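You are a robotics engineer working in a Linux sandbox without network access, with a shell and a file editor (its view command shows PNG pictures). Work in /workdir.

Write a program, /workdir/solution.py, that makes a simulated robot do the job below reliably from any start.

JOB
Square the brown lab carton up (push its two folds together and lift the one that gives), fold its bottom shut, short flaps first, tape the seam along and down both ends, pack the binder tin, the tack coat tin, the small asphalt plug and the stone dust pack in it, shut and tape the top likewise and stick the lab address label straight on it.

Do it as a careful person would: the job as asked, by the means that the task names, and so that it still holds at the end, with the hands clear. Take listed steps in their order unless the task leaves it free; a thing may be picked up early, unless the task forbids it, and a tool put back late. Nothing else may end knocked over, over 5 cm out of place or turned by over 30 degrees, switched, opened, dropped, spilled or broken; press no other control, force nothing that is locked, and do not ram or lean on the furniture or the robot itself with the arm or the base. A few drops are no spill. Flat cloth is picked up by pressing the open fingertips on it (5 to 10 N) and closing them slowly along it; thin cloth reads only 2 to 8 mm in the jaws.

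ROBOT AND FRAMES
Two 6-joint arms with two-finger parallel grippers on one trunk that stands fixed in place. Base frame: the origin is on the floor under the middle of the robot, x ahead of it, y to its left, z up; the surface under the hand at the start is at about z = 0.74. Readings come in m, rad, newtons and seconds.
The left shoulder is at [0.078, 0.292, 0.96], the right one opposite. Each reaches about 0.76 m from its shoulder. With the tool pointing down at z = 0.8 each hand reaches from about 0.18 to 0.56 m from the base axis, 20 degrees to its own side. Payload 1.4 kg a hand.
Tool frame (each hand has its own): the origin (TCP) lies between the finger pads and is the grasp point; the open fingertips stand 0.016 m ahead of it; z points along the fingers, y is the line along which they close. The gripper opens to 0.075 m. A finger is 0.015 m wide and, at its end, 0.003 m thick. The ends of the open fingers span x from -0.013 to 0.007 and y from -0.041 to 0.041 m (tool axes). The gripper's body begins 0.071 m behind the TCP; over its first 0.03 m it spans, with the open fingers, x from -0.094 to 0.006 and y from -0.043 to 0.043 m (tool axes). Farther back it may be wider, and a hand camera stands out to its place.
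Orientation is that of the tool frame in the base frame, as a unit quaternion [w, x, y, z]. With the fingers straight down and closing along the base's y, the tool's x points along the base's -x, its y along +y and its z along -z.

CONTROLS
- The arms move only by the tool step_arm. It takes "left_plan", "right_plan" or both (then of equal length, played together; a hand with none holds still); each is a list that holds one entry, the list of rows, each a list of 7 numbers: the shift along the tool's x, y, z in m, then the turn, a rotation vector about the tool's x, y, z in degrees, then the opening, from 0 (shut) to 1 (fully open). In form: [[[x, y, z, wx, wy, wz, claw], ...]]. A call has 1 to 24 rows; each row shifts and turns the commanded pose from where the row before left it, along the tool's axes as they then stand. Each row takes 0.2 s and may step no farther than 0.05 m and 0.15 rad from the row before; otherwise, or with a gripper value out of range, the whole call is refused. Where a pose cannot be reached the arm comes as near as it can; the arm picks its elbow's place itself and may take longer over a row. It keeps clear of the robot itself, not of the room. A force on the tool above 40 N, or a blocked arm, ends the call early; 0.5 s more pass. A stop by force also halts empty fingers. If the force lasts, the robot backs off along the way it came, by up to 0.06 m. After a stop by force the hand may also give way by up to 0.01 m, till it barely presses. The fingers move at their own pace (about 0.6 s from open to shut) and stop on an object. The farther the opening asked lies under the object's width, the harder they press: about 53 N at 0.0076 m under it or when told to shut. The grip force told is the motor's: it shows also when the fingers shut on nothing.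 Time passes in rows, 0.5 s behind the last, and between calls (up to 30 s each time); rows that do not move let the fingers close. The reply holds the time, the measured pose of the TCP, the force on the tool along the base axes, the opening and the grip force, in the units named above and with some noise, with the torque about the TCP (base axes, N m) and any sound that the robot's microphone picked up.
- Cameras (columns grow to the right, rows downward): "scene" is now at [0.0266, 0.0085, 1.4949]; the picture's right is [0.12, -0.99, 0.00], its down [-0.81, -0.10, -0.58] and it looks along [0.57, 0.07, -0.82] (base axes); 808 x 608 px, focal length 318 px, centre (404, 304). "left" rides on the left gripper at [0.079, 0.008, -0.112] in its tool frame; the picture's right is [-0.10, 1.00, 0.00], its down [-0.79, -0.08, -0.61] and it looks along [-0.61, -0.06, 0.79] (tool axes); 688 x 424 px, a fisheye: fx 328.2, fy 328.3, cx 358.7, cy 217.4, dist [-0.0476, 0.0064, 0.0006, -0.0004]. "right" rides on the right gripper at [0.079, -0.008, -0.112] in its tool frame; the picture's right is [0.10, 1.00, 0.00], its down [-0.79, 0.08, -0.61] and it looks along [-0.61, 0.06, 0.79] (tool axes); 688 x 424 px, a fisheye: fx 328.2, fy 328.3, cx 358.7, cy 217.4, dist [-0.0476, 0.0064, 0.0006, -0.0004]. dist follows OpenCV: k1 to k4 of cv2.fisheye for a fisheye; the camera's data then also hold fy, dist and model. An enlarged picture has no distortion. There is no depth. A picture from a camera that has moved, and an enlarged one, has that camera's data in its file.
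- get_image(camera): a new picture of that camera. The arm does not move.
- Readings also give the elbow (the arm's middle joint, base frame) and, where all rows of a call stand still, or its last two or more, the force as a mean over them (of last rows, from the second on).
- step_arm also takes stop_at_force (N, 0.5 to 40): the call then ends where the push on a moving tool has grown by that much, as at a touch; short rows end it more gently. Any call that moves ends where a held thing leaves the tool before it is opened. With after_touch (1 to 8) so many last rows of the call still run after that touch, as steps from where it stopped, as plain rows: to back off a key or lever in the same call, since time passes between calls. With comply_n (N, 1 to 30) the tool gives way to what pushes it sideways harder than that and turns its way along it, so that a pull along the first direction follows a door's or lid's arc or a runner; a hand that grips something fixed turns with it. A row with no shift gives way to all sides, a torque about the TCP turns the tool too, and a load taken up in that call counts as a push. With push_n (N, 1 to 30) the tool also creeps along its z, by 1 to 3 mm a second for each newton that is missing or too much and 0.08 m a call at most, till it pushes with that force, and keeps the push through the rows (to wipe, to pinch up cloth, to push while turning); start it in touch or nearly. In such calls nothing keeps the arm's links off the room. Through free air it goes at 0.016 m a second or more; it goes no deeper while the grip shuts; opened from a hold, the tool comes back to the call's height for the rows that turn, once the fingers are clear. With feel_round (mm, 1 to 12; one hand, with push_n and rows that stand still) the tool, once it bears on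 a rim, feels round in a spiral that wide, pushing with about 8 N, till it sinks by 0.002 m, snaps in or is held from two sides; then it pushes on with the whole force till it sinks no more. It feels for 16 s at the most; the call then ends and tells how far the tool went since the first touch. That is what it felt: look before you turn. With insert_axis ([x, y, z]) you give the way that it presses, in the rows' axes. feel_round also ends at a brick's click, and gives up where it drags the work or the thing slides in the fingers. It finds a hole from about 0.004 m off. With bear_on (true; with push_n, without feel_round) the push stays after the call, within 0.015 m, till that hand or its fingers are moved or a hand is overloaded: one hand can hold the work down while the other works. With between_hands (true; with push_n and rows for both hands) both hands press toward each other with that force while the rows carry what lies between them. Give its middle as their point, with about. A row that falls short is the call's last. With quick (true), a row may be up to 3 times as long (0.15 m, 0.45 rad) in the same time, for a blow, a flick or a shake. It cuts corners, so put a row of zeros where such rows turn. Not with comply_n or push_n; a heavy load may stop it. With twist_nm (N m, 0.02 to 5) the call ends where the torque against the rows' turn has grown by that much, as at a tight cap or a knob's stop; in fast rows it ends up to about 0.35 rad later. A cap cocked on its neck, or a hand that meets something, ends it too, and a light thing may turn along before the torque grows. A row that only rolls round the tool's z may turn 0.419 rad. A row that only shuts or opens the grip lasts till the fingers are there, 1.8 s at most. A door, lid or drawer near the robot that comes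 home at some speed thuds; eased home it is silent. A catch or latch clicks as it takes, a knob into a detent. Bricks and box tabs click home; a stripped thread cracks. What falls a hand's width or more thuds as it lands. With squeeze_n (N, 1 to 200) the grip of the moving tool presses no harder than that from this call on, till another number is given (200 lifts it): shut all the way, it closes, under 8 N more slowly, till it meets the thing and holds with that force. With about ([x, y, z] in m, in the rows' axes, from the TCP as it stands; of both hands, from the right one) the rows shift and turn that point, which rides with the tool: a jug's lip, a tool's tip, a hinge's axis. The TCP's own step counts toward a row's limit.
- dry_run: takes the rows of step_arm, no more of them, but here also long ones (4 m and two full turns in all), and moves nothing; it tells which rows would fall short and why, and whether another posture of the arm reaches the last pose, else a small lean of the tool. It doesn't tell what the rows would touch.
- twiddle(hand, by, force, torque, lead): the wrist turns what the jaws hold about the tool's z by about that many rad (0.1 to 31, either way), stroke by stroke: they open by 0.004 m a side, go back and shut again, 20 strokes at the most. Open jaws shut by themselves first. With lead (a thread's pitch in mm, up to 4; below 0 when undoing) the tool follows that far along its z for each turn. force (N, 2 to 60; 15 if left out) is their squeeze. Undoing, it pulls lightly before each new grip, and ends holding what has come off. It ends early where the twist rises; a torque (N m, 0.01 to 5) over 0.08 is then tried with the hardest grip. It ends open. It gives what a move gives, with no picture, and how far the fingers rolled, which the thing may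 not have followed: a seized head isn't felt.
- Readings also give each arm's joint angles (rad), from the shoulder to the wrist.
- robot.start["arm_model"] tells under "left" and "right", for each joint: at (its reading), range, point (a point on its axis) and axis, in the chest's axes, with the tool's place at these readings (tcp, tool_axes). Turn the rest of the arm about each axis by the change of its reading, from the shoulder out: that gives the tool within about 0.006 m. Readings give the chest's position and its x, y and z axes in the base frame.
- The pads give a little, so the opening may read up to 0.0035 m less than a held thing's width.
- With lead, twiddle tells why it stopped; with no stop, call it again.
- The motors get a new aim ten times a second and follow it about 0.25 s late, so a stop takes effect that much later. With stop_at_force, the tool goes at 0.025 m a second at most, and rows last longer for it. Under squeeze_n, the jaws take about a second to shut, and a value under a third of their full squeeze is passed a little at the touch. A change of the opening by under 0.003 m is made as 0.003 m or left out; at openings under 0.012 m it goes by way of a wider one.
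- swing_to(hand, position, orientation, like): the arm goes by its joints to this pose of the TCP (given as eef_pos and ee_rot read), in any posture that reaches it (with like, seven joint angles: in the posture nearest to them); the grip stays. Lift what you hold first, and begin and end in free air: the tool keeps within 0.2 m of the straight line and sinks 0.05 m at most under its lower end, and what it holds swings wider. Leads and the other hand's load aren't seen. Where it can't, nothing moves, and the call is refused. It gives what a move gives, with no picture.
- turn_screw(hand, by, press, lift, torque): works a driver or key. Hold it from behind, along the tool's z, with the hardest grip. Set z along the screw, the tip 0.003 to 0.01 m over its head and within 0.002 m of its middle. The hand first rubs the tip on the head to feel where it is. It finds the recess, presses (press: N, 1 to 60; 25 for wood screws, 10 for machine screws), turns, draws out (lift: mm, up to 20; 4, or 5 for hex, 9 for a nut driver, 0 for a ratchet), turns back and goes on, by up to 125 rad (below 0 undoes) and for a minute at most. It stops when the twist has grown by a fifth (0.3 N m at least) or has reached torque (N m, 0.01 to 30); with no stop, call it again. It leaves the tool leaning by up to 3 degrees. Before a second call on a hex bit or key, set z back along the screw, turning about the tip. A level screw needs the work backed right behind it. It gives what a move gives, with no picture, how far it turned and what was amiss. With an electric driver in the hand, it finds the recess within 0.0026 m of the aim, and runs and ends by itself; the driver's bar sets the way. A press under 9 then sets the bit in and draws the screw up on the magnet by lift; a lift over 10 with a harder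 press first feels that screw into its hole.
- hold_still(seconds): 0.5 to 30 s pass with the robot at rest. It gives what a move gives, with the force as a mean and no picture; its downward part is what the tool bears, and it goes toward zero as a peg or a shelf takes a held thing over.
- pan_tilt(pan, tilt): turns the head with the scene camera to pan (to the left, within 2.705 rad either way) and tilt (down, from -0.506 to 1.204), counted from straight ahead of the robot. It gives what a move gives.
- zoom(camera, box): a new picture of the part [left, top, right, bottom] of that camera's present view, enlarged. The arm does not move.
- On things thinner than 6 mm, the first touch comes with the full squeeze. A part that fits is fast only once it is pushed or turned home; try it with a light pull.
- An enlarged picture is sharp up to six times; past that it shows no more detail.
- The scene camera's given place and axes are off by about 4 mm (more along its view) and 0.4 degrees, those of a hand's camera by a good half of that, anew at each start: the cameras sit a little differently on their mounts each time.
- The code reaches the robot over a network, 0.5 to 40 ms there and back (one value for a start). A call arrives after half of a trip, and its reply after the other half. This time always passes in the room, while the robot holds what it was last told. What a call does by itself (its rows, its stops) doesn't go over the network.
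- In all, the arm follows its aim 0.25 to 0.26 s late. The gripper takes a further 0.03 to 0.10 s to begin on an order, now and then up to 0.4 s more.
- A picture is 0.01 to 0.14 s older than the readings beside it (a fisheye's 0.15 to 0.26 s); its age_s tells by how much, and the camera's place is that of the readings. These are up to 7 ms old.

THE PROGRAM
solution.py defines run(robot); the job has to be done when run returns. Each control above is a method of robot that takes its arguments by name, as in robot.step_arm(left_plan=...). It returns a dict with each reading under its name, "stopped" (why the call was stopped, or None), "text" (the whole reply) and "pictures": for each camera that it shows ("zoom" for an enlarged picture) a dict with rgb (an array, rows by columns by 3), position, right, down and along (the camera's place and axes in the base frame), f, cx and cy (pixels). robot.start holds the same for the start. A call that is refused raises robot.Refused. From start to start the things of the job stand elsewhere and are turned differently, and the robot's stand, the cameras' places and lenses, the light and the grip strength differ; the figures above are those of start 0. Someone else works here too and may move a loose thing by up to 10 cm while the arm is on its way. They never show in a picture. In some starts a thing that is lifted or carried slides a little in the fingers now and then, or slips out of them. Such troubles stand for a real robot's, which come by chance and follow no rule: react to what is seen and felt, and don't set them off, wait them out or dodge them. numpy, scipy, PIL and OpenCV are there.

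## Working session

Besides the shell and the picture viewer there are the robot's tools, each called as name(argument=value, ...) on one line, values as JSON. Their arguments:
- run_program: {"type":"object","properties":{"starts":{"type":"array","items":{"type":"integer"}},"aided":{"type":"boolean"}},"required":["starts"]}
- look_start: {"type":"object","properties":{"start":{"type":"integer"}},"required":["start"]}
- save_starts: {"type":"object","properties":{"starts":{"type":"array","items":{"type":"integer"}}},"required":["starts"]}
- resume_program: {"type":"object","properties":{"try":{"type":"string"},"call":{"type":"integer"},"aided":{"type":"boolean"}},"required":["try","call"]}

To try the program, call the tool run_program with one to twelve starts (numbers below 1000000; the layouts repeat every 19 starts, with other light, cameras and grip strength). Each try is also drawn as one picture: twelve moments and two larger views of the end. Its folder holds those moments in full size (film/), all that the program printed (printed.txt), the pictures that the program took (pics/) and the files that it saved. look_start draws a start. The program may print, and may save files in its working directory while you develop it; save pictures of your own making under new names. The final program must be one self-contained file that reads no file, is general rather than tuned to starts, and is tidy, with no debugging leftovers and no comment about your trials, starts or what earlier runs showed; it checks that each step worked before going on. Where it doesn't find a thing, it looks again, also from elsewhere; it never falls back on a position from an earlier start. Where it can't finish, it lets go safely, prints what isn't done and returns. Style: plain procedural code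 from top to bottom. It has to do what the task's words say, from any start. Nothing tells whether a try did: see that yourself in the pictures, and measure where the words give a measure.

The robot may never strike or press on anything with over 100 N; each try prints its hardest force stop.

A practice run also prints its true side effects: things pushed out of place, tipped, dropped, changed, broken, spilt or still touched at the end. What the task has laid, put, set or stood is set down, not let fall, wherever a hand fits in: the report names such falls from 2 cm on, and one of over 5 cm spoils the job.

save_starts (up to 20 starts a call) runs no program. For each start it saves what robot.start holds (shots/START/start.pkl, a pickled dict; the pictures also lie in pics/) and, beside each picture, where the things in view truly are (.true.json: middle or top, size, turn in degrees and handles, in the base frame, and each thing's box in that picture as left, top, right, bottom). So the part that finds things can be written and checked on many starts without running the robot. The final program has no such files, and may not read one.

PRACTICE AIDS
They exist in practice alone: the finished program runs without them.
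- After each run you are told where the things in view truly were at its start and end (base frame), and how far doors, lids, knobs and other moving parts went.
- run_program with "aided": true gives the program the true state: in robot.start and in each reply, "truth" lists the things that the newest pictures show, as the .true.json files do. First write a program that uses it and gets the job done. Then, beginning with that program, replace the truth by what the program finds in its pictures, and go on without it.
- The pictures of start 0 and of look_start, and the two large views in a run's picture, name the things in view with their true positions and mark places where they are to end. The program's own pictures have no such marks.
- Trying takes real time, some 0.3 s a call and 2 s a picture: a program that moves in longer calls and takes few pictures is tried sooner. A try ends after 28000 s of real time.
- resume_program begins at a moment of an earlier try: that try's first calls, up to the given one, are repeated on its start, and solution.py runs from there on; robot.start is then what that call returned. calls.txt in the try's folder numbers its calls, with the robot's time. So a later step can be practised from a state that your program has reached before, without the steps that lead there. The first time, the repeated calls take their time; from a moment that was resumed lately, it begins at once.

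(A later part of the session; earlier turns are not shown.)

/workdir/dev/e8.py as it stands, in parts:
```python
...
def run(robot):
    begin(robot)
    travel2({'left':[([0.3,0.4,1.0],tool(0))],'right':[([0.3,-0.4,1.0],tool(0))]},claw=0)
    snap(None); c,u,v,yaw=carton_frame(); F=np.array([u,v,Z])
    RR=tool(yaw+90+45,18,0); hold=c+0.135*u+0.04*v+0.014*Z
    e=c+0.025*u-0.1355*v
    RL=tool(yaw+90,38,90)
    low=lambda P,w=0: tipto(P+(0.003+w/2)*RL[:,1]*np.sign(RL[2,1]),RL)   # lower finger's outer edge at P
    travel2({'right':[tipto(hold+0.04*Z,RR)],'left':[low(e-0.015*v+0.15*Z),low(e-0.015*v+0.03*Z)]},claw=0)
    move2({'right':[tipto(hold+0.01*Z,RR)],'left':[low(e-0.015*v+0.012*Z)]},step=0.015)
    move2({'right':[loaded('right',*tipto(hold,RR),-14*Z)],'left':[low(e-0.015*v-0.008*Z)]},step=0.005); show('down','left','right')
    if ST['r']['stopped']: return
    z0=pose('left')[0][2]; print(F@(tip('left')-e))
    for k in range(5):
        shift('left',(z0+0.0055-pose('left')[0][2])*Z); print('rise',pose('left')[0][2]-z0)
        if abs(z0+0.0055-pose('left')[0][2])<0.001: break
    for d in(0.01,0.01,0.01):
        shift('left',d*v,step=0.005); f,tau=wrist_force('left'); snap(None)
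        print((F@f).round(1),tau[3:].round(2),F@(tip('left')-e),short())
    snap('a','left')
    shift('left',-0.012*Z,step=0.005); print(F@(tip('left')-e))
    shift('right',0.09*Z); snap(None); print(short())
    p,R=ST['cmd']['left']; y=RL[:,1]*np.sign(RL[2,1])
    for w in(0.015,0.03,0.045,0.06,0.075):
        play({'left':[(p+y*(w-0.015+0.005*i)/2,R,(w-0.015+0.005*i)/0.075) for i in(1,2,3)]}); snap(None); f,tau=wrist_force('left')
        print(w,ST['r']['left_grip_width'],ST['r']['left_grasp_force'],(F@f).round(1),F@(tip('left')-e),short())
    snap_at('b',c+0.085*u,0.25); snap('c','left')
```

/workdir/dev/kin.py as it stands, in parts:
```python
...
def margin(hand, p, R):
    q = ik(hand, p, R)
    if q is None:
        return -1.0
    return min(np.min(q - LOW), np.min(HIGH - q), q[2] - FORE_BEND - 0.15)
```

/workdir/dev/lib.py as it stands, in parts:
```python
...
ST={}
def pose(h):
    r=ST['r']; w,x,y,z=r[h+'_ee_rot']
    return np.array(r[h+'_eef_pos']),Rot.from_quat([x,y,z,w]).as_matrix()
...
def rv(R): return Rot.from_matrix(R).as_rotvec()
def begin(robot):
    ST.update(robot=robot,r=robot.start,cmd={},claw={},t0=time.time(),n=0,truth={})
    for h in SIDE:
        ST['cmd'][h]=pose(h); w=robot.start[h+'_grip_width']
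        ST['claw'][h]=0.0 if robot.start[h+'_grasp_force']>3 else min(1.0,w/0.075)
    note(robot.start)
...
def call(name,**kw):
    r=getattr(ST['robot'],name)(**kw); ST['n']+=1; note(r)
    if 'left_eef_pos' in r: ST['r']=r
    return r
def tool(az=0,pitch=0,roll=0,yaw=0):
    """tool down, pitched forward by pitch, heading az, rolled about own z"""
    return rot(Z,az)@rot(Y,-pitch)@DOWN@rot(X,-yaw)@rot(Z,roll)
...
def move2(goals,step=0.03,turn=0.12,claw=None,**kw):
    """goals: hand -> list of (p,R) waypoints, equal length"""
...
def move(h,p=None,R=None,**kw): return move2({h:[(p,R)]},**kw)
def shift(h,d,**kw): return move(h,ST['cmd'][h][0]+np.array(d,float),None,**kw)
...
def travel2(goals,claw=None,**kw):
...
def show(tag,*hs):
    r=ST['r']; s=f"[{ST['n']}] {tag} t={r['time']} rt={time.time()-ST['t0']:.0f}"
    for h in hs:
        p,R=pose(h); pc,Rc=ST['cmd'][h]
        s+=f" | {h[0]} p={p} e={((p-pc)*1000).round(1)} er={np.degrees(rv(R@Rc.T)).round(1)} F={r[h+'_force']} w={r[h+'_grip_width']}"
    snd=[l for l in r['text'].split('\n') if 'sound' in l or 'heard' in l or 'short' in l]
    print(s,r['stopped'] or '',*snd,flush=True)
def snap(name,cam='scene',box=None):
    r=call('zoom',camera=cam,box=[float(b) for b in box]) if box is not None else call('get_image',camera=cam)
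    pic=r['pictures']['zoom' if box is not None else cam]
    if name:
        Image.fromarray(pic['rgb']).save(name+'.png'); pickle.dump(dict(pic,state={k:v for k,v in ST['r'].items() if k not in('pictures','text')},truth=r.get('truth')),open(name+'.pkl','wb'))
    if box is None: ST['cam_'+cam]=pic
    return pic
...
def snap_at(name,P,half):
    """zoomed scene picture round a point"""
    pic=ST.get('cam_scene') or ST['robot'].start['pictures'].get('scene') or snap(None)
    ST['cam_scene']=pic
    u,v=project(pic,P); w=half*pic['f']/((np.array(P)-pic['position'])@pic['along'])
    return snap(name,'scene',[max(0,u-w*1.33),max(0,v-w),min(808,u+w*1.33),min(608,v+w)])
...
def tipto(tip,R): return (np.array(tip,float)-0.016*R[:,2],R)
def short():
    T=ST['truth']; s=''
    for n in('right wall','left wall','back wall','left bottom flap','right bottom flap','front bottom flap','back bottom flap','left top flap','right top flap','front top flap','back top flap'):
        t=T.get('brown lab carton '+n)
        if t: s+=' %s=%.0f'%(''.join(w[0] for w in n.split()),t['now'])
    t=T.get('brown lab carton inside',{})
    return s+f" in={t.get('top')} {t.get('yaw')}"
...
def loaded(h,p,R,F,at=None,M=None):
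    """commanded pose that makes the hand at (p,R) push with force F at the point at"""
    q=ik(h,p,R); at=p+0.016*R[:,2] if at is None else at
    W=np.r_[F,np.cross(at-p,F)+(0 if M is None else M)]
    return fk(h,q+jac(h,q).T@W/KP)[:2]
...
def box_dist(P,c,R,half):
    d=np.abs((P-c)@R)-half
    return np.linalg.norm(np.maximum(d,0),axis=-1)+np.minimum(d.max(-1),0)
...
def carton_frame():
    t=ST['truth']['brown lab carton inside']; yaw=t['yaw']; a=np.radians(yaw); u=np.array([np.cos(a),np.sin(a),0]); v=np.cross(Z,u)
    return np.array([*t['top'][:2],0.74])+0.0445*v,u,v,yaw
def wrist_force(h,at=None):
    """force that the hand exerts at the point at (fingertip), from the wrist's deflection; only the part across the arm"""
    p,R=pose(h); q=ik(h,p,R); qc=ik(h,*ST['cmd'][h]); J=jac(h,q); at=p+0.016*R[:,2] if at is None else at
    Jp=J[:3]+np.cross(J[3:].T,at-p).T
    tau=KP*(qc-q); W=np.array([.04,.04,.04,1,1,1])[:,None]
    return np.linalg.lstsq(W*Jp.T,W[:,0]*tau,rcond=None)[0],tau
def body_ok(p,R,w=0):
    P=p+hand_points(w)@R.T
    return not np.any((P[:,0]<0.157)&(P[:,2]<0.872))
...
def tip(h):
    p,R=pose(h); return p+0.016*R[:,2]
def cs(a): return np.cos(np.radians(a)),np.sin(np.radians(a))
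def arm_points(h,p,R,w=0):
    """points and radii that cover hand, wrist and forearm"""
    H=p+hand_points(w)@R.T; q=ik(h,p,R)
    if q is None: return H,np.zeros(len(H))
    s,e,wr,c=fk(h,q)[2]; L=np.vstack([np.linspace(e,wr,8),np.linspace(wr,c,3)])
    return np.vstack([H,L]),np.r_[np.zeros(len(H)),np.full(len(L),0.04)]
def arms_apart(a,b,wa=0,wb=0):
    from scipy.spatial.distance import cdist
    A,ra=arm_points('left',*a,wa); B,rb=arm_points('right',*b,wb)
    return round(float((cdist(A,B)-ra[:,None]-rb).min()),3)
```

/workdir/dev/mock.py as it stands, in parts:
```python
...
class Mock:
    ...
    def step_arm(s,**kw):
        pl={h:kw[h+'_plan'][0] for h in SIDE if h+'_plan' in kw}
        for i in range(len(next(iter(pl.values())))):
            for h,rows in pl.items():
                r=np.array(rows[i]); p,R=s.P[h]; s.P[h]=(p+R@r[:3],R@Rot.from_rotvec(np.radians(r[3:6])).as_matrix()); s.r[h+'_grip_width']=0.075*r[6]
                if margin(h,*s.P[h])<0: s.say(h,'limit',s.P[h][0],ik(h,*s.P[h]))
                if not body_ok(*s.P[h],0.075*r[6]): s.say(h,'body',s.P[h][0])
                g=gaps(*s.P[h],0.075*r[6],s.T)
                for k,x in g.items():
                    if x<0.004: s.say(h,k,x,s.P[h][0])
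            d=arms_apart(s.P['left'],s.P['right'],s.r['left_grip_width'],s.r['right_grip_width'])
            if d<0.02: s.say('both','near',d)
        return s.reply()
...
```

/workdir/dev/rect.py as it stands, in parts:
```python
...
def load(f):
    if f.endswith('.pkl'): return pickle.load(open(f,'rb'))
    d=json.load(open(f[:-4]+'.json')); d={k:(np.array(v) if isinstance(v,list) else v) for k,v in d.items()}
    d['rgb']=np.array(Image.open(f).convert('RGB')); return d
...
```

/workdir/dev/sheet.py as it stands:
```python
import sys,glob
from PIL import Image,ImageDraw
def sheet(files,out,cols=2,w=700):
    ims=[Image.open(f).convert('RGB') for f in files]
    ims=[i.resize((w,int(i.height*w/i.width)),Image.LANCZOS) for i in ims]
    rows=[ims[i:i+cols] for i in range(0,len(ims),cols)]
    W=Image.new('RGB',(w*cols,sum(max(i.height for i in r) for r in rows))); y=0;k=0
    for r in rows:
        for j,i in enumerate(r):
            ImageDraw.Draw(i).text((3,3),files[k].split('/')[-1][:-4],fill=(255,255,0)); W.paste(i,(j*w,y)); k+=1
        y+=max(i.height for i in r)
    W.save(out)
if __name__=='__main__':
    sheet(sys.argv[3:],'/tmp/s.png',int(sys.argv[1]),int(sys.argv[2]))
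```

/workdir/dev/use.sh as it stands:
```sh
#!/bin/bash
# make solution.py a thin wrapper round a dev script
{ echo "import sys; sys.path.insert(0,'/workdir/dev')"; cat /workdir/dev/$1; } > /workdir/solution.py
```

run_program(starts=[9], aided=true)

```text
start 9: the program ran to its end; ended at 27 s after 30 calls; force stops 0; side effects: none; picture: runs/023_start9/film.png
truly, at the start (base frame, m): binder tin middle [0.692, 0.063, 0.758], turned -178.0 degrees; brown lab carton inside top [0.415, 0.135, 0.828], turned -90.0 degrees; tack coat tin middle [0.658, -0.103, 0.758], turned 163.0 degrees; small asphalt plug middle [0.718, -0.337, 0.759], turned -10.0 degrees; stone dust pack middle [0.635, 0.306, 0.757], turned -151.0 degrees; lab address label middle [0.455, 0.38, 0.815], turned -90.0 degrees; brown lab carton back bottom flap middle [0.366, -0.035, 0.752], turned to 0.0 degrees (shut 90.0, open 0.0); brown lab carton back wall middle [0.46, -0.035, 0.752], turned to 178.0 degrees (shut 90.0, open 0.0); brown lab carton left bottom flap middle [0.37, 0.175, 0.749], turned to 0.0 degrees (shut 90.0, open 0.0); brown lab carton front bottom flap middle [0.366, 0.135, 0.742], turned to 0.0 degrees (shut 90.0, open 0.0); brown lab carton left wall middle [0.46, 0.175, 0.749], turned to 2.0 degrees (shut 90.0, open 0.0); label feeder middle [0.481, 0.38, 0.777], turned -90.0 degrees; brown lab carton back top flap middle [0.554, -0.035, 0.752], turned to 0.0 degrees (shut 90.0, open 0.0); red tape gun middle [0.466, -0.271, 0.769], turned 10.0 degrees; brown lab carton left top flap middle [0.55, 0.175, 0.749], turned to 0.0 degrees (shut 90.0, open 0.0); brown lab carton front top flap middle [0.554, 0.135, 0.742], turned to 0.0 degrees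 (shut 90.0, open 0.0)
truly, at the end (base frame, m): brown lab carton middle [0.495, 0.125, 0.742], turned -99.0 degrees; binder tin middle [0.692, 0.063, 0.758], turned -178.0 degrees; brown lab carton inside top [0.451, 0.131, 0.829], turned -99.0 degrees; tack coat tin middle [0.658, -0.103, 0.758], turned 163.0 degrees; small asphalt plug middle [0.718, -0.337, 0.759], turned -10.0 degrees; stone dust pack middle [0.635, 0.306, 0.757], turned -151.0 degrees; lab address label middle [0.455, 0.38, 0.815], turned -90.0 degrees; brown lab carton back wall middle [0.469, -0.043, 0.752], turned to 178.0 degrees (shut 90.0, open 0.0); brown lab carton front bottom flap middle [0.402, 0.139, 0.742], turned to -0.0 degrees (shut 90.0, open 0.0); brown lab carton left bottom flap middle [0.412, 0.178, 0.749], turned to -0.8 degrees (shut 90.0, open 0.0); brown lab carton back bottom flap middle [0.376, -0.029, 0.752], turned to 0.0 degrees (shut 90.0, open 0.0); brown lab carton right bottom flap middle [0.374, -0.069, 0.745], turned to -0.0 degrees (shut 90.0, open 0.0); brown lab carton back top flap middle [0.562, -0.058, 0.752], turned to 0.0 degrees (shut 90.0, open 0.0); brown lab carton left wall middle [0.501, 0.164, 0.749], turned to 2.0 degrees (shut 90.0, open 0.0); brown lab carton front top flap middle [0.588, 0.11, 0.742], turned to 0.2 degrees (shut 90.0, open 0.0); red tape gun middle [0.466, -0.271, 0.769], turned 10.0 degrees
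truly, parts that move: brown lab carton back bottom flap turns from 90 (shut) to 0 (open) degrees: 0 at the start, 0 to 0 on the way, 0 at the end; brown lab carton back wall turns from 90 (shut) to 0 (open) degrees: 178 at the start, 178 to 178 on the way, 178 at the end; brown lab carton left bottom flap turns from 90 (shut) to 0 (open) degrees: 0 at the start, -0.8 to 0 on the way, -0.8 at the end; brown lab carton front bottom flap turns from 90 (shut) to 0 (open) degrees: 0 at the start, -0.1 to 0 on the way, -0 at the end; brown lab carton left wall turns from 90 (shut) to 0 (open) degrees: 2 at the start, 2 to 2 on the way, 2 at the end; brown lab carton back top flap turns from 90 (shut) to 0 (open) degrees: 0 at the start, 0 to 0 on the way, 0 at the end; brown lab carton left top flap turns from 90 (shut) to 0 (open) degrees: 0 at the start, 0 to 0 on the way, 0 at the end; brown lab carton front top flap turns from 90 (shut) to 0 (open) degrees: 0 at the start, 0 to 0.2 on the way, 0.2 at the end
[5] down t=12.0 rt=25 | l p=[0.3011 0.1091 0.7553] e=[-0.4 -0.9  8.8] er=[ 0.4 -0.8 -0.2] F=[-3.7, 0.9, 8.7] w=0.0 | r p=[ 0.4922 -0.0052  0.7698] e=[35.9 25.9 56.3] er=[ 5.6 -8.2  0.1] F=[-5.5, -2.5, 15.1] w=0.0 
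[ 0.0008 -0.0129  0.0028]
rise 0.00040000000000006697
rise 0.0029000000000000137
rise 0.005600000000000049
[-0.1  1.3 -1.5] [-0.05 -0.04  0.01] [-0.0011 -0.0028  0.0085]  lw=2 bw=178 lbf=0 fbf=-0 bbf=0 ltf=0 ftf=0 btf=0 in=[0.415, 0.132, 0.833] -90.0
[-0.6  4.7 -4.8] [-0.2  -0.02  0.07] [-0.0035  0.0004  0.007 ]  lw=2 bw=178 lbf=0 fbf=-0 bbf=0 ltf=0 ftf=0 btf=0 in=[0.417, 0.134, 0.831] -91.0
[-0.   5.3 -4.9] [-0.4  -0.05  0.08] [-0.0092  0.0068  0.0052]  lw=2 bw=178 lbf=0 fbf=-0 bbf=0 ltf=0 ftf=0 btf=0 in=[0.424, 0.138, 0.829] -93.0
[-0.012   0.0118  0.0043]
 lw=2 bw=178 lbf=0 fbf=-0 bbf=0 ltf=0 ftf=0 btf=0 in=[0.436, 0.133, 0.829] -97.0
0.015 0.0148 0.0 [ 0.6  5.5 -8.5] [-0.0075  0.0231  0.0082]  lw=2 bw=178 lbf=-1 fbf=-0 bbf=0 ltf=0 ftf=0 btf=0 in=[0.451, 0.131, 0.829] -99.0
0.03 0.0296 0.0 [ 0.5  4.9 -7.9] [-0.0074  0.0293  0.0133]  lw=2 bw=178 lbf=-1 fbf=-0 bbf=0 ltf=0 ftf=0 btf=0 in=[0.451, 0.131, 0.829] -99.0
0.045 0.0444 0.0 [ 0.8  3.3 -6.2] [-0.0075  0.0356  0.0181]  lw=2 bw=178 lbf=-1 fbf=-0 bbf=0 ltf=0 ftf=0 btf=0 in=[0.451, 0.131, 0.829] -99.0
0.06 0.06 0.1 [ 0.8  4.4 -7. ] [-0.0074  0.0415  0.0231]  lw=2 bw=178 lbf=-1 fbf=-0 bbf=0 ltf=0 ftf=0 btf=0 in=[0.451, 0.131, 0.829] -99.0
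0.075 0.0748 0.1 [ 1.1  4.  -6.4] [-0.0074  0.0476  0.0277]  lw=2 bw=178 lbf=-1 fbf=-0 bbf=0 ltf=0 ftf=0 btf=0 in=[0.451, 0.131, 0.829] -99.0
```

```bash
cd /workdir/runs/023_start9; python3 ../../dev/sheet.py 2 700 a.png c.png
```

```text
(no output)
```

View /tmp/s.png

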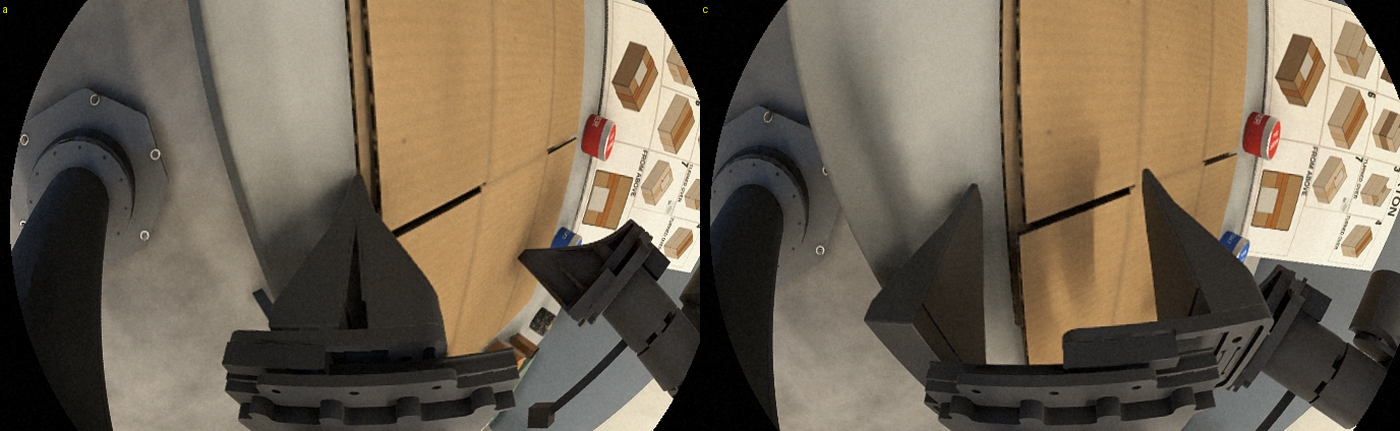

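```bash
cd /workdir; sed -i 's/RR=tool(yaw+90+45,18,0); hold=c+0.135\*u+0.04\*v/RR=tool(yaw+90+45,22,0); hold=c+0.105*u+0.03*v/; s/e=c+0.025\*u-0.1355\*v/e=c+0.02*u-0.1355*v/; s/-14\*Z/-18*Z/' dev/e8.py; python3 dev/mock.py dev/e8.py 9 | grep -E "MOCK|Error|limit"; dev/use.sh e8.py
```

```text
   MOCK call 25 both near 0.018
```

run_program(starts=[9], aided=true)

```text
start 9: the program ran to its end; ended at 28 s after 30 calls; force stops 0; side effects: none; picture: runs/024_start9/film.png
truly, at the start (base frame, m): binder tin middle [0.692, 0.063, 0.758], turned -178.0 degrees; brown lab carton inside top [0.415, 0.135, 0.828], turned -90.0 degrees; tack coat tin middle [0.658, -0.103, 0.758], turned 163.0 degrees; small asphalt plug middle [0.718, -0.337, 0.759], turned -10.0 degrees; stone dust pack middle [0.635, 0.306, 0.757], turned -151.0 degrees; lab address label middle [0.455, 0.38, 0.815], turned -90.0 degrees; brown lab carton back bottom flap middle [0.366, -0.035, 0.752], turned to 0.0 degrees (shut 90.0, open 0.0); brown lab carton back wall middle [0.46, -0.035, 0.752], turned to 178.0 degrees (shut 90.0, open 0.0); brown lab carton left bottom flap middle [0.37, 0.175, 0.749], turned to 0.0 degrees (shut 90.0, open 0.0); brown lab carton front bottom flap middle [0.366, 0.135, 0.742], turned to 0.0 degrees (shut 90.0, open 0.0); brown lab carton left wall middle [0.46, 0.175, 0.749], turned to 2.0 degrees (shut 90.0, open 0.0); label feeder middle [0.481, 0.38, 0.777], turned -90.0 degrees; brown lab carton back top flap middle [0.554, -0.035, 0.752], turned to 0.0 degrees (shut 90.0, open 0.0); red tape gun middle [0.466, -0.271, 0.769], turned 10.0 degrees; brown lab carton left top flap middle [0.55, 0.175, 0.749], turned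 to 0.0 degrees (shut 90.0, open 0.0); brown lab carton front top flap middle [0.554, 0.135, 0.742], turned to 0.0 degrees (shut 90.0, open 0.0)
truly, at the end (base frame, m): brown lab carton middle [0.497, 0.118, 0.742], turned -99.0 degrees; binder tin middle [0.692, 0.063, 0.758], turned -178.0 degrees; brown lab carton inside top [0.453, 0.125, 0.829], turned -99.0 degrees; tack coat tin middle [0.658, -0.103, 0.758], turned 163.0 degrees; small asphalt plug middle [0.718, -0.337, 0.759], turned -10.0 degrees; stone dust pack middle [0.635, 0.306, 0.757], turned -151.0 degrees; lab address label middle [0.455, 0.38, 0.815], turned -90.0 degrees; brown lab carton back wall middle [0.47, -0.05, 0.752], turned to 178.0 degrees (shut 90.0, open 0.0); brown lab carton front bottom flap middle [0.405, 0.133, 0.742], turned to -0.0 degrees (shut 90.0, open 0.0); brown lab carton back bottom flap middle [0.377, -0.035, 0.752], turned to 0.0 degrees (shut 90.0, open 0.0); brown lab carton right bottom flap middle [0.375, -0.075, 0.745], turned to 0.0 degrees (shut 90.0, open 0.0); brown lab carton left bottom flap middle [0.415, 0.172, 0.75], turned to -1.2 degrees (shut 90.0, open 0.0); brown lab carton back top flap middle [0.562, -0.065, 0.752], turned to 0.0 degrees (shut 90.0, open 0.0); brown lab carton left wall middle [0.504, 0.157, 0.749], turned to 2.0 degrees (shut 90.0, open 0.0); brown lab carton front top flap middle [0.59, 0.102, 0.742], turned to 0.3 degrees (shut 90.0, open 0.0); brown lab carton left top flap middle [0.593, 0.143, 0.749], turned to 0.0 degrees (shut 90.0, open 0.0)
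truly, parts that move: brown lab carton back bottom flap turns from 90 (shut) to 0 (open) degrees: 0 at the start, 0 to 0 on the way, 0 at the end; brown lab carton back wall turns from 90 (shut) to 0 (open) degrees: 178 at the start, 178 to 178 on the way, 178 at the end; brown lab carton left bottom flap turns from 90 (shut) to 0 (open) degrees: 0 at the start, -1.2 to 0.4 on the way, -1.2 at the end; brown lab carton front bottom flap turns from 90 (shut) to 0 (open) degrees: 0 at the start, -0.1 to 0 on the way, -0 at the end; brown lab carton left wall turns from 90 (shut) to 0 (open) degrees: 2 at the start, 2 to 2 on the way, 2 at the end; brown lab carton back top flap turns from 90 (shut) to 0 (open) degrees: 0 at the start, 0 to 0 on the way, 0 at the end; brown lab carton left top flap turns from 90 (shut) to 0 (open) degrees: 0 at the start, 0 to 0 on the way, 0 at the end; brown lab carton front top flap turns from 90 (shut) to 0 (open) degrees: 0 at the start, 0 to 0.3 on the way, 0.3 at the end
[5] down t=13.3 rt=31 | l p=[0.3015 0.1146 0.7551] e=[-0.  -0.4  8.6] er=[ 0.5 -0.9 -0.1] F=[-5.7, 1.3, 11.6] w=0.0 | r p=[0.481  0.0235 0.7706] e=[53.9 43.1 75.6] er=[  9.3 -11.9   0.2] F=[-0.7, 1.3, 19.9] w=0.0 
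[ 0.0003 -0.0124  0.0027]
rise 0.00039999999999995595
rise 0.0018000000000000238
rise 0.006000000000000005
[ 0.  -0.3  0.1] [ 0.02 -0.01 -0.02] [-0.001  -0.002   0.0091]  lw=2 bw=178 lbf=0 fbf=0 bbf=0 ltf=0 ftf=0 btf=0 in=[0.415, 0.135, 0.828] -90.0
[-0.1  1.9 -1.4] [-0.13  0.03  0.03] [-0.0019  0.0037  0.007 ]  lw=2 bw=178 lbf=0 fbf=-0 bbf=0 ltf=0 ftf=0 btf=0 in=[0.416, 0.135, 0.829] -90.0
[-0.7  5.8 -5.4] [-0.3   0.02  0.09] [-0.0046  0.0071  0.0063]  lw=2 bw=178 lbf=0 fbf=-0 bbf=0 ltf=0 ftf=0 btf=0 in=[0.419, 0.135, 0.828] -91.0
[-0.0063  0.0118  0.0054]
 lw=2 bw=178 lbf=0 fbf=-0 bbf=0 ltf=0 ftf=0 btf=0 in=[0.431, 0.128, 0.829] -97.0
0.015 0.0148 0.0 [-0.   3.6 -5.4] [-0.0006  0.0263  0.0086]  lw=2 bw=178 lbf=-1 fbf=-0 bbf=0 ltf=0 ftf=0 btf=0 in=[0.453, 0.125, 0.829] -99.0
0.03 0.0299 0.1 [ 0.1  2.4 -4.8] [-0.0007  0.0324  0.0133]  lw=2 bw=178 lbf=-1 fbf=-0 bbf=0 ltf=0 ftf=0 btf=0 in=[0.453, 0.125, 0.829] -99.0
0.045 0.0447 0.1 [ 0.3  3.  -5.6] [-0.0007  0.0383  0.0183]  lw=2 bw=178 lbf=-1 fbf=-0 bbf=0 ltf=0 ftf=0 btf=0 in=[0.453, 0.125, 0.829] -99.0
0.06 0.0597 0.0 [ 0.2  2.  -4.7] [-0.0009  0.0445  0.0231]  lw=2 bw=178 lbf=-1 fbf=-0 bbf=0 ltf=0 ftf=0 btf=0 in=[0.453, 0.125, 0.829] -99.0
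0.075 0.0748 0.0 [ 0.4  2.3 -5.1] [-0.0007  0.0505  0.0282]  lw=2 bw=178 lbf=-1 fbf=-0 bbf=0 ltf=0 ftf=0 btf=0 in=[0.453, 0.125, 0.829] -99.0
```

```bash
cd /workdir; cat > dev/e9.py <<'E'
from lib import *
def run(robot):
    begin(robot)
    travel2({'left':[([0.3,0.4,1.0],tool(0))],'right':[([0.3,-0.4,1.0],tool(0))]},claw=0)
    snap(None); c,u,v,yaw=carton_frame(); F=np.array([u,v,Z])
    e=c+0.02*u-0.1355*v
    RL=tool(yaw+90,25,90); y=RL[:,1]*np.sign(RL[2,1])
    far=lambda P: tipto(P-0.003*y,RL)   # far edge of the tip at P
    RR=tool(yaw+90,30,-90); K=c+0.27*u-0.1355*v; yr=RR[:,1]*np.sign(RR[2,1]); farR=lambda P: tipto(P-0.003*yr,RR)
    travel2({'right':[farR(K-0.015*v+0.15*Z),farR(K-0.015*v+0.03*Z)],'left':[far(e-0.01*v+0.15*Z),far(e-0.01*v+0.03*Z)]},claw=0)
    move2({'right':[farR(K-0.015*v+0.012*Z)],'left':[far(e-0.01*v+0.012*Z)]},step=0.015)
    move2({'right':[farR(K-0.015*v-0.003*Z)],'left':[far(e-0.01*v-0.005*Z)]},step=0.005); show('down','left','right')
    if ST['r']['stopped']: return
    z0=pose('left')[0][2]; print(F@(tip('left')-e))
    for k in range(5):
        shift('left',(z0+0.006-pose('left')[0][2])*Z); print('rise',pose('left')[0][2]-z0)
        if abs(z0+0.006-pose('left')[0][2])<0.001: break
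    for d in(0.01,0.006,0.004):
        shift('left',d*v,step=0.003); f,tau=wrist_force('left'); snap(None)
        print((F@f).round(1),tau[3:].round(2),F@(tip('left')-e),short()[-40:])
    p,R=pose('left'); p=p*[1,1,0]+(z0+0.003)*Z
    move('left',*loaded('left',p,R,-12*Z),step=0.004); f,tau=wrist_force('left'); snap(None); print('pin',(F@f).round(1),F@(tip('left')-e),short())
    snap('a','left',[250,100,480,300])
    c,u,v,yaw=carton_frame(); K=c+0.27*u-0.1355*v
    for a in(2,5,9,14,20):
        t=K+0.17*(cs(a)[0]-1)*u+(0.17*cs(a)[1]-0.003)*Z+0.001*v
        move('right',*loaded('right',*farR(t),2*v+(2*Z if a>2 else 0)),step=0.004); f,tau=wrist_force('right'); snap(None)
        print(a,(F@f).round(1),ST['r']['right_force'],F@(tip('right')-K),short())
    snap_at('b',c+0.085*u,0.25)
E
python3 dev/mock.py dev/e9.py 9 | grep -E "MOCK|Error|limit"; dev/use.sh e9.py
```

```text
(no output)
```

run_program(starts=[9], aided=true)

```text
start 9: the program crashed; ended at 6 s after 3 calls; force stops 0; side effects: none; picture: runs/025_start9/film.png
truly, at the start (base frame, m): binder tin middle [0.692, 0.063, 0.758], turned -178.0 degrees; brown lab carton inside top [0.415, 0.135, 0.828], turned -90.0 degrees; tack coat tin middle [0.658, -0.103, 0.758], turned 163.0 degrees; small asphalt plug middle [0.718, -0.337, 0.759], turned -10.0 degrees; stone dust pack middle [0.635, 0.306, 0.757], turned -151.0 degrees; lab address label middle [0.455, 0.38, 0.815], turned -90.0 degrees; brown lab carton back bottom flap middle [0.366, -0.035, 0.752], turned to 0.0 degrees (shut 90.0, open 0.0); brown lab carton back wall middle [0.46, -0.035, 0.752], turned to 178.0 degrees (shut 90.0, open 0.0); brown lab carton left bottom flap middle [0.37, 0.175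, 0.749], turned to 0.0 degrees (shut 90.0, open 0.0); brown lab carton front bottom flap middle [0.366, 0.135, 0.742], turned to 0.0 degrees (shut 90.0, open 0.0); brown lab carton left wall middle [0.46, 0.175, 0.749], turned to 2.0 degrees (shut 90.0, open 0.0); label feeder middle [0.481, 0.38, 0.777], turned -90.0 degrees; brown lab carton back top flap middle [0.554, -0.035, 0.752], turned to 0.0 degrees (shut 90.0, open 0.0); red tape gun middle [0.466, -0.271, 0.769], turned 10.0 degrees; brown lab carton left top flap middle [0.55, 0.175, 0.749], turned to 0.0 degrees (shut 90.0, open 0.0); brown lab carton front top flap middle [0.554, 0.135, 0.742], turned to 0.0 degrees (shut 90.0, open 0.0)
truly, at the end (base frame, m): binder tin middle [0.692, 0.063, 0.758], turned -178.0 degrees; brown lab carton inside top [0.415, 0.135, 0.828], turned -90.0 degrees; tack coat tin middle [0.658, -0.103, 0.758], turned 163.0 degrees; small asphalt plug middle [0.718, -0.337, 0.759], turned -10.0 degrees; stone dust pack middle [0.635, 0.306, 0.757], turned -151.0 degrees; lab address label middle [0.455, 0.38, 0.815], turned -90.0 degrees; brown lab carton front bottom flap middle [0.366, 0.135, 0.742], turned to 0.0 degrees (shut 90.0, open 0.0); brown lab carton left bottom flap middle [0.37, 0.175, 0.749], turned to 0.0 degrees (shut 90.0, open 0.0); brown lab carton right bottom flap middle [0.37, -0.075, 0.745], turned to -0.0 degrees (shut 90.0, open 0.0); brown lab carton back bottom flap middle [0.366, -0.035, 0.752], turned to 0.0 degrees (shut 90.0, open 0.0); brown lab carton left wall middle [0.46, 0.175, 0.749], turned to 2.0 degrees (shut 90.0, open 0.0); brown lab carton right wall middle [0.46, -0.075, 0.745], turned to 2.0 degrees (shut 90.0, open 0.0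); red tape gun middle [0.466, -0.271, 0.769], turned 10.0 degrees; brown lab carton back wall middle [0.46, -0.035, 0.752], turned to 178.0 degrees (shut 90.0, open 0.0); brown lab carton left top flap middle [0.55, 0.175, 0.749], turned to 0.0 degrees (shut 90.0, open 0.0); brown lab carton front top flap middle [0.554, 0.135, 0.742], turned to 0.0 degrees (shut 90.0, open 0.0)
truly, parts that move: brown lab carton back bottom flap turns from 90 (shut) to 0 (open) degrees: 0 at the start, 0 to 0 on the way, 0 at the end; brown lab carton back wall turns from 90 (shut) to 0 (open) degrees: 178 at the start, 178 to 178 on the way, 178 at the end; brown lab carton left bottom flap turns from 90 (shut) to 0 (open) degrees: 0 at the start, 0 to 0 on the way, 0 at the end; brown lab carton front bottom flap turns from 90 (shut) to 0 (open) degrees: 0 at the start, 0 to 0 on the way, 0 at the end; brown lab carton left wall turns from 90 (shut) to 0 (open) degrees: 2 at the start, 2 to 2 on the way, 2 at the end; brown lab carton back top flap turns from 90 (shut) to 0 (open) degrees: 0 at the start, 0 to 0 on the way, 0 at the end; brown lab carton left top flap turns from 90 (shut) to 0 (open) degrees: 0 at the start, 0 to 0 on the way, 0 at the end; brown lab carton front top flap turns from 90 (shut) to 0 (open) degrees: 0 at the start, 0 to 0 on the way, 0 at the end
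Traceback (most recent call last):
  File "solution.py", line 11, in run
    travel2({'right':[farR(K-0.015*v+0.15*Z),farR(K-0.015*v+0.03*Z)],'left':[far(e-0.01*v+0.15*Z),far(e-0.01*v+0.03*Z)]},claw=0)
    ~~~~~~~^^^^^^^^^^^^^^^^^^^^^^^^^^^^^^^^^^^^^^^^^^^^^^^^^^^^^^^^^^^^^^^^^^^^^^^^^^^^^^^^^^^^^^^^^^^^^^^^^^^^^^^^^^^^^^^^^^^^^
  File "/workdir/dev/lib.py", line 82, in travel2
    return play({h:P+[P[-1]]*(n-len(P)) for h,P in paths.items()})
  File "/workdir/dev/lib.py", line 42, in play
    raise RuntimeError([l for l in r['text'].split('\n') if 'out of reach' in l])
RuntimeError: ['right hand out of reach, approached as far as the arm can: row 14 (row 14: the arm would meet the other arm; short by 0.02 m and 0.105 rad)']
```

```bash
cd /workdir; sed -i 's/RR=tool(yaw+90,30,-90); K=c+0.27\*u/RR=tool(yaw+90+8,32,76); K=c+0.25*u/' dev/e9.py; sed -i 's/if d<0.02/if d<0.06/' dev/mock.py; python3 dev/mock.py dev/e9.py 9 | grep -E "MOCK|Error|limit"; dev/use.sh e9.py
```

```text
   MOCK call 3 both near 0.04
   MOCK call 4 both near 0.04
   MOCK call 5 both near 0.04
   MOCK call 6 both near 0.04
   MOCK call 7 both near 0.04
   MOCK call 9 both near 0.043
   MOCK call 11 both near 0.045
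   MOCK call 13 both near 0.046
   MOCK call 16 both near 0.057
```

```bash
cd /workdir; cat >> dev/lib.py <<'E'
def dry(paths):
    args={}
    for h,P in paths.items():
        p,R=ST['cmd'][h]; rows=[]
        for p1,R1 in P:
            rows.append([*map(float,R.T@(p1-p)),*map(float,np.degrees(rv(R.T@R1))),0.0]); p,R=p1,R1
        args[h+'_plan']=[rows]
    return call('dry_run',**args)['text']
E
cat > dev/e10.py <<'E'
from lib import *
def run(robot):
    begin(robot)
    travel2({'left':[([0.33,0.25,0.93],tool(0))],'right':[([0.33,-0.25,0.93],tool(0))]},claw=0)
    rng=np.random.default_rng(1); out=[]
    while len(out)<150:
        a=(rng.uniform([0.25,-0.03,0.76],[0.45,0.12,0.95]),tool(rng.uniform(-70,20),rng.uniform(0,45),rng.uniform(-100,100),rng.uniform(-20,20)))
        R=tool(rng.uniform(-20,70),rng.uniform(0,45),rng.uniform(-100,100),rng.uniform(-20,20)); p=a[0]+rng.uniform([-0.1,0,-0.06],[0.1,0,0.06])
        B=[(p-d*Y,R) for d in np.arange(0.34,0.025,-0.014)]
        if margin('left',*a)<0.1 or not body_ok(a[0]-0.02*X,a[1]) or min(margin('right',*b) for b in B)<0.1 or not all(body_ok(b[0]-0.02*X,b[1]) for b in B): continue
        out.append(('arms',a,B,dry({'left':[a]*len(B),'right':B})))
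    while len(out)<350:
        R=tool(rng.uniform(-90,30),rng.uniform(0,80),rng.uniform(-100,100),rng.uniform(-20,20)); p=rng.uniform([0.36,-0.05,0.75],[0.36,0.4,0.9])
        B=[(p-d*X,R) for d in np.arange(0,0.225,0.01)]
        if min(margin('left',*b) for b in B[:12])<0.05 or body_ok(*B[-1]): continue
        out.append(('body',None,B,dry({'left':B})))
    pickle.dump(out,open('dry.pkl','wb'))
E
dev/use.sh e10.py
```

```text
(no output)
```

run_program(starts=[1], aided=true)

```text
start 1: the program ran to its end; ended at 15 s after 351 calls; force stops 0; side effects: none; picture: runs/026_start1/film.png
truly, at the start (base frame, m): binder tin middle [0.616, 0.18, 0.758], turned -126.0 degrees; brown lab carton inside top [0.365, 0.085, 0.828], turned -90.0 degrees; tack coat tin middle [0.627, -0.47, 0.758], turned 18.0 degrees; small asphalt plug middle [0.698, -0.364, 0.759], turned 2.0 degrees; stone dust pack middle [0.683, 0.318, 0.757], turned -74.0 degrees; lab address label middle [0.405, 0.33, 0.815], turned -90.0 degrees; label feeder middle [0.431, 0.33, 0.777], turned -90.0 degrees; brown lab carton left wall middle [0.41, 0.125, 0.749], turned to 2.0 degrees (shut 90.0, open 0.0); brown lab carton left bottom flap middle [0.32, 0.125, 0.749], turned to 0.0 degrees (shut 90.0, open 0.0); brown lab carton front bottom flap middle [0.316, 0.085, 0.742], turned to 0.0 degrees (shut 90.0, open 0.0); brown lab carton left top flap middle [0.5, 0.125, 0.749], turned to 0.0 degrees (shut 90.0, open 0.0); red tape gun middle [0.416, -0.321, 0.769], turned 10.0 degrees; brown lab carton front top flap middle [0.504, 0.085, 0.742], turned to 0.0 degrees (shut 90.0, open 0.0); brown lab carton back wall middle [0.41, -0.085, 0.752], turned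 to 178.0 degrees (shut 90.0, open 0.0); brown lab carton back bottom flap middle [0.316, -0.085, 0.752], turned to 0.0 degrees (shut 90.0, open 0.0); brown lab carton right bottom flap middle [0.32, -0.125, 0.745], turned to -0.0 degrees (shut 90.0, open 0.0)
truly, at the end (base frame, m): binder tin middle [0.616, 0.18, 0.758], turned -126.0 degrees; brown lab carton inside top [0.365, 0.085, 0.828], turned -90.0 degrees; tack coat tin middle [0.627, -0.47, 0.758], turned 18.0 degrees; small asphalt plug middle [0.698, -0.364, 0.759], turned 2.0 degrees; stone dust pack middle [0.683, 0.318, 0.757], turned -74.0 degrees; lab address label middle [0.405, 0.33, 0.815], turned -90.0 degrees; label feeder middle [0.431, 0.33, 0.777], turned -90.0 degrees; red tape gun middle [0.416, -0.321, 0.769], turned 10.0 degrees; brown lab carton left bottom flap middle [0.32, 0.125, 0.749], turned to 0.0 degrees (shut 90.0, open 0.0); brown lab carton right bottom flap middle [0.32, -0.125, 0.745], turned to -0.0 degrees (shut 90.0, open 0.0); brown lab carton left wall middle [0.41, 0.125, 0.749], turned to 2.0 degrees (shut 90.0, open 0.0); brown lab carton back bottom flap middle [0.316, -0.085, 0.752], turned to 0.0 degrees (shut 90.0, open 0.0); brown lab carton front bottom flap middle [0.316, 0.085, 0.742], turned to 0.0 degrees (shut 90.0, open 0.0); brown lab carton back wall middle [0.41, -0.085, 0.752], turned to 178.0 degrees (shut 90.0, open 0.0); brown lab carton left top flap middle [0.5, 0.125, 0.749], turned to 0.0 degrees (shut 90.0, open 0.0); brown lab carton back top flap middle [0.504, -0.085, 0.752], turned to 0.0 degrees (shut 90.0, open 0.0)
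truly, parts that move: brown lab carton left wall turns from 90 (shut) to 0 (open) degrees: 2 at the start, 2 to 2 on the way, 2 at the end; brown lab carton left bottom flap turns from 90 (shut) to 0 (open) degrees: 0 at the start, 0 to 0 on the way, 0 at the end; brown lab carton front bottom flap turns from 90 (shut) to 0 (open) degrees: 0 at the start, 0 to 0 on the way, 0 at the end; brown lab carton left top flap turns from 90 (shut) to 0 (open) degrees: 0 at the start, 0 to 0 on the way, 0 at the end; brown lab carton front top flap turns from 90 (shut) to 0 (open) degrees: 0 at the start, 0 to 0 on the way, 0 at the end; brown lab carton back wall turns from 90 (shut) to 0 (open) degrees: 178 at the start, 178 to 178 on the way, 178 at the end; brown lab carton back bottom flap turns from 90 (shut) to 0 (open) degrees: 0 at the start, 0 to 0 on the way, 0 at the end; brown lab carton right bottom flap turns from 90 (shut) to 0 (open) degrees: -0 at the start, -0 to -0 on the way, -0 at the end
```

```bash
cd /workdir; python3 - <<'E'
import sys; sys.path.insert(0,'/workdir/dev')
from lib import *
import re,collections
from scipy.spatial.distance import cdist
out=pickle.load(open('runs/026_start1/dry.pkl','rb'))
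print(collections.Counter(re.sub(r'[\d.]+|, ','',t)[:110] for _,_,_,t in out).most_common(8))
D=[];Bd=[]
for kind,a,B,t in out:
    m=re.search(r'\(row (\d+): (.*?);',t)
    if not m: continue
    i=int(m[1])-1
    if i==0: continue
    if kind=='arms' and 'other' in m[2]: D.append((arms_apart(a,B[i-1]),arms_apart(a,B[i])))
    if kind=='body' and 'body' in m[2]:
        P,r=arm_points('left',*B[i]); P0=P.copy(); 
        d=box_dist(P,np.array([0,0,0.6]),np.eye(3),np.array([0.145,0.6,0.26]))-r; k=d.argmin(); Bd.append((d[k],*P[k]))
D=np.array(D); print(len(D),np.percentile(D,[0,5,25,50,75,95,100],axis=0).T)
Bd=np.array(Bd); print(len(Bd),np.percentile(Bd[:,0],[0,5,25,50,75,95,100])); print(Bd[np.argsort(-Bd[:,0])][:25].round(3))
E
```

```text
[("left hand would fall short: row  (row : the arm would meet the robot's body; short by  m and  rad; no clear po", 188), ('right hand would fall short: row  (row : the arm would meet the other arm; short by  m and  rad; another postu', 104), ('every row is in reach', 47), ("right hand would fall short: row  (row : the arm would meet the robot's body; short by  m and  rad; another po", 7), ('left hand would fall short: row  (row : joint  at its end ( is at the shoulder); short by  m and  rad; no clea', 2), ('right hand would fall short: row  (row : the arm would meet the other arm; short by  m and  rad; no clear post', 1), ("left hand would fall short: row  (row : the arm would meet the robot's body; short by  m and  rad; another pos", 1)]
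105 [[-0.019  -0.0008  0.002   0.005   0.017   0.0408  0.049 ]
 [-0.028  -0.0088  0.001   0.003   0.01    0.0278  0.036 ]]
189 [-0.0591 -0.0169 -0.0052 -0.0002  0.0059  0.0358  0.0746]
[[0.075 0.202 0.359 0.908]
 [0.062 0.203 0.273 0.882]
 [0.058 0.117 0.332 0.918]
 [0.051 0.196 0.243 0.869]
 [0.047 0.117 0.325 0.907]
 [0.042 0.116 0.352 0.902]
 [0.042 0.186 0.328 0.87 ]
 [0.042 0.179 0.374 0.884]
 [0.037 0.176 0.321 0.88 ]
 [0.037 0.173 0.409 0.884]
 [0.034 0.179 0.242 0.866]
 [0.033 0.107 0.261 0.893]
 [0.033 0.164 0.287 0.887]
 [0.032 0.158 0.26  0.889]
 [0.029 0.158 0.352 0.886]
 [0.029 0.17  0.315 0.874]
 [0.026 0.167 0.286 0.873]
 [0.025 0.159 0.169 0.881]
 [0.023 0.091 0.289 0.883]
 [0.023 0.167 0.209 0.863]
 [0.021 0.159 0.166 0.876]
 [0.02  0.156 0.271 0.877]
 [0.016 0.102 0.323 0.876]
 [0.015 0.16  0.14  0.854]
 [0.014 0.159 0.024 0.811]]
```

```bash
cd /workdir
sed -i 's/K=c+0.25\*u/K=c+0.265*u/; s/K=c+0.27\*u/K=c+0.265*u/' dev/e9.py; sed -i 's/if d<0.06/if d<0.03/' dev/mock.py; dev/use.sh e9.py
```

```text
(no output)
```

run_program(starts=[9], aided=true)

```text
start 9: the program ran to its end; ended at 9 s after 5 calls; force stops 1, the hardest at 44 N; side effects: none; picture: runs/027_start9/film.png
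truly, at the start (base frame, m): binder tin middle [0.692, 0.063, 0.758], turned -178.0 degrees; brown lab carton inside top [0.415, 0.135, 0.828], turned -90.0 degrees; tack coat tin middle [0.658, -0.103, 0.758], turned 163.0 degrees; small asphalt plug middle [0.718, -0.337, 0.759], turned -10.0 degrees; stone dust pack middle [0.635, 0.306, 0.757], turned -151.0 degrees; lab address label middle [0.455, 0.38, 0.815], turned -90.0 degrees; brown lab carton back bottom flap middle [0.366, -0.035, 0.752], turned to 0.0 degrees (shut 90.0, open 0.0); brown lab carton back wall middle [0.46, -0.035, 0.752], turned to 178.0 degrees (shut 90.0, open 0.0); brown lab carton left bottom flap middle [0.37, 0.175, 0.749], turned to 0.0 degrees (shut 90.0, open 0.0); brown lab carton front bottom flap middle [0.366, 0.135, 0.742], turned to 0.0 degrees (shut 90.0, open 0.0); brown lab carton left wall middle [0.46, 0.175, 0.749], turned to 2.0 degrees (shut 90.0, open 0.0); label feeder middle [0.481, 0.38, 0.777], turned -90.0 degrees; brown lab carton back top flap middle [0.554, -0.035, 0.752], turned to 0.0 degrees (shut 90.0, open 0.0); red tape gun middle [0.466, -0.271, 0.769], turned 10.0 degrees; brown lab carton left top flap middle [0.55, 0.175, 0.749], turned to 0.0 degrees (shut 90.0, open 0.0); brown lab carton front top flap middle [0.554, 0.135, 0.742], turned to 0.0 degrees (shut 90.0, open 0.0)
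truly, at the end (base frame, m): binder tin middle [0.692, 0.063, 0.758], turned -178.0 degrees; brown lab carton inside top [0.417, 0.136, 0.828], turned -90.0 degrees; tack coat tin middle [0.658, -0.103, 0.758], turned 163.0 degrees; small asphalt plug middle [0.718, -0.337, 0.759], turned -10.0 degrees; stone dust pack middle [0.635, 0.306, 0.757], turned -151.0 degrees; lab address label middle [0.455, 0.38, 0.815], turned -90.0 degrees; brown lab carton front bottom flap middle [0.368, 0.136, 0.742], turned to 0.0 degrees (shut 90.0, open 0.0); brown lab carton left bottom flap middle [0.371, 0.176, 0.749], turned to 0.0 degrees (shut 90.0, open 0.0); brown lab carton right bottom flap middle [0.373, -0.074, 0.745], turned to -0.0 degrees (shut 90.0, open 0.0); brown lab carton back bottom flap middle [0.369, -0.034, 0.752], turned to -0.1 degrees (shut 90.0, open 0.0); brown lab carton left wall middle [0.461, 0.176, 0.749], turned to 2.0 degrees (shut 90.0, open 0.0); brown lab carton back wall middle [0.463, -0.034, 0.752], turned to 178.0 degrees (shut 90.0, open 0.0); red tape gun middle [0.466, -0.271, 0.769], turned 10.0 degrees; brown lab carton front top flap middle [0.555, 0.137, 0.742], turned to 0.0 degrees (shut 90.0, open 0.0); brown lab carton left top flap middle [0.551, 0.177, 0.749], turned to 0.0 degrees (shut 90.0, open 0.0); brown lab carton back top flap middle [0.557, -0.033, 0.752], turned to 0.0 degrees (shut 90.0, open 0.0)
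truly, parts that move: brown lab carton back bottom flap turns from 90 (shut) to 0 (open) degrees: 0 at the start, -0.1 to 0 on the way, -0.1 at the end; brown lab carton back wall turns from 90 (shut) to 0 (open) degrees: 178 at the start, 178 to 178 on the way, 178 at the end; brown lab carton left bottom flap turns from 90 (shut) to 0 (open) degrees: 0 at the start, 0 to 0 on the way, 0 at the end; brown lab carton front bottom flap turns from 90 (shut) to 0 (open) degrees: 0 at the start, 0 to 0 on the way, 0 at the end; brown lab carton left wall turns from 90 (shut) to 0 (open) degrees: 2 at the start, 2 to 2 on the way, 2 at the end; brown lab carton back top flap turns from 90 (shut) to 0 (open) degrees: 0 at the start, 0 to 0 on the way, 0 at the end; brown lab carton left top flap turns from 90 (shut) to 0 (open) degrees: 0 at the start, 0 to 0 on the way, 0 at the end; brown lab carton front top flap turns from 90 (shut) to 0 (open) degrees: 0 at the start, 0 to 0 on the way, 0 at the end
[5] down t=9.4 rt=19 | l p=[0.304  0.1145 0.7576] e=[0. 0. 0.] er=[0. 0. 0.] F=[-1.3, -0.4, 0.1] w=0.0 | r p=[ 0.3018 -0.1286  0.7676] e=[0. 0. 0.] er=[0. 0. 0.] F=[1.7, -1.1, 4.4] w=0.0099 stopped in row 4 (right hand): the force on the tool passed its limit at 44 N (the readings are from after the stop); the commanded pose is now the measured one
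```

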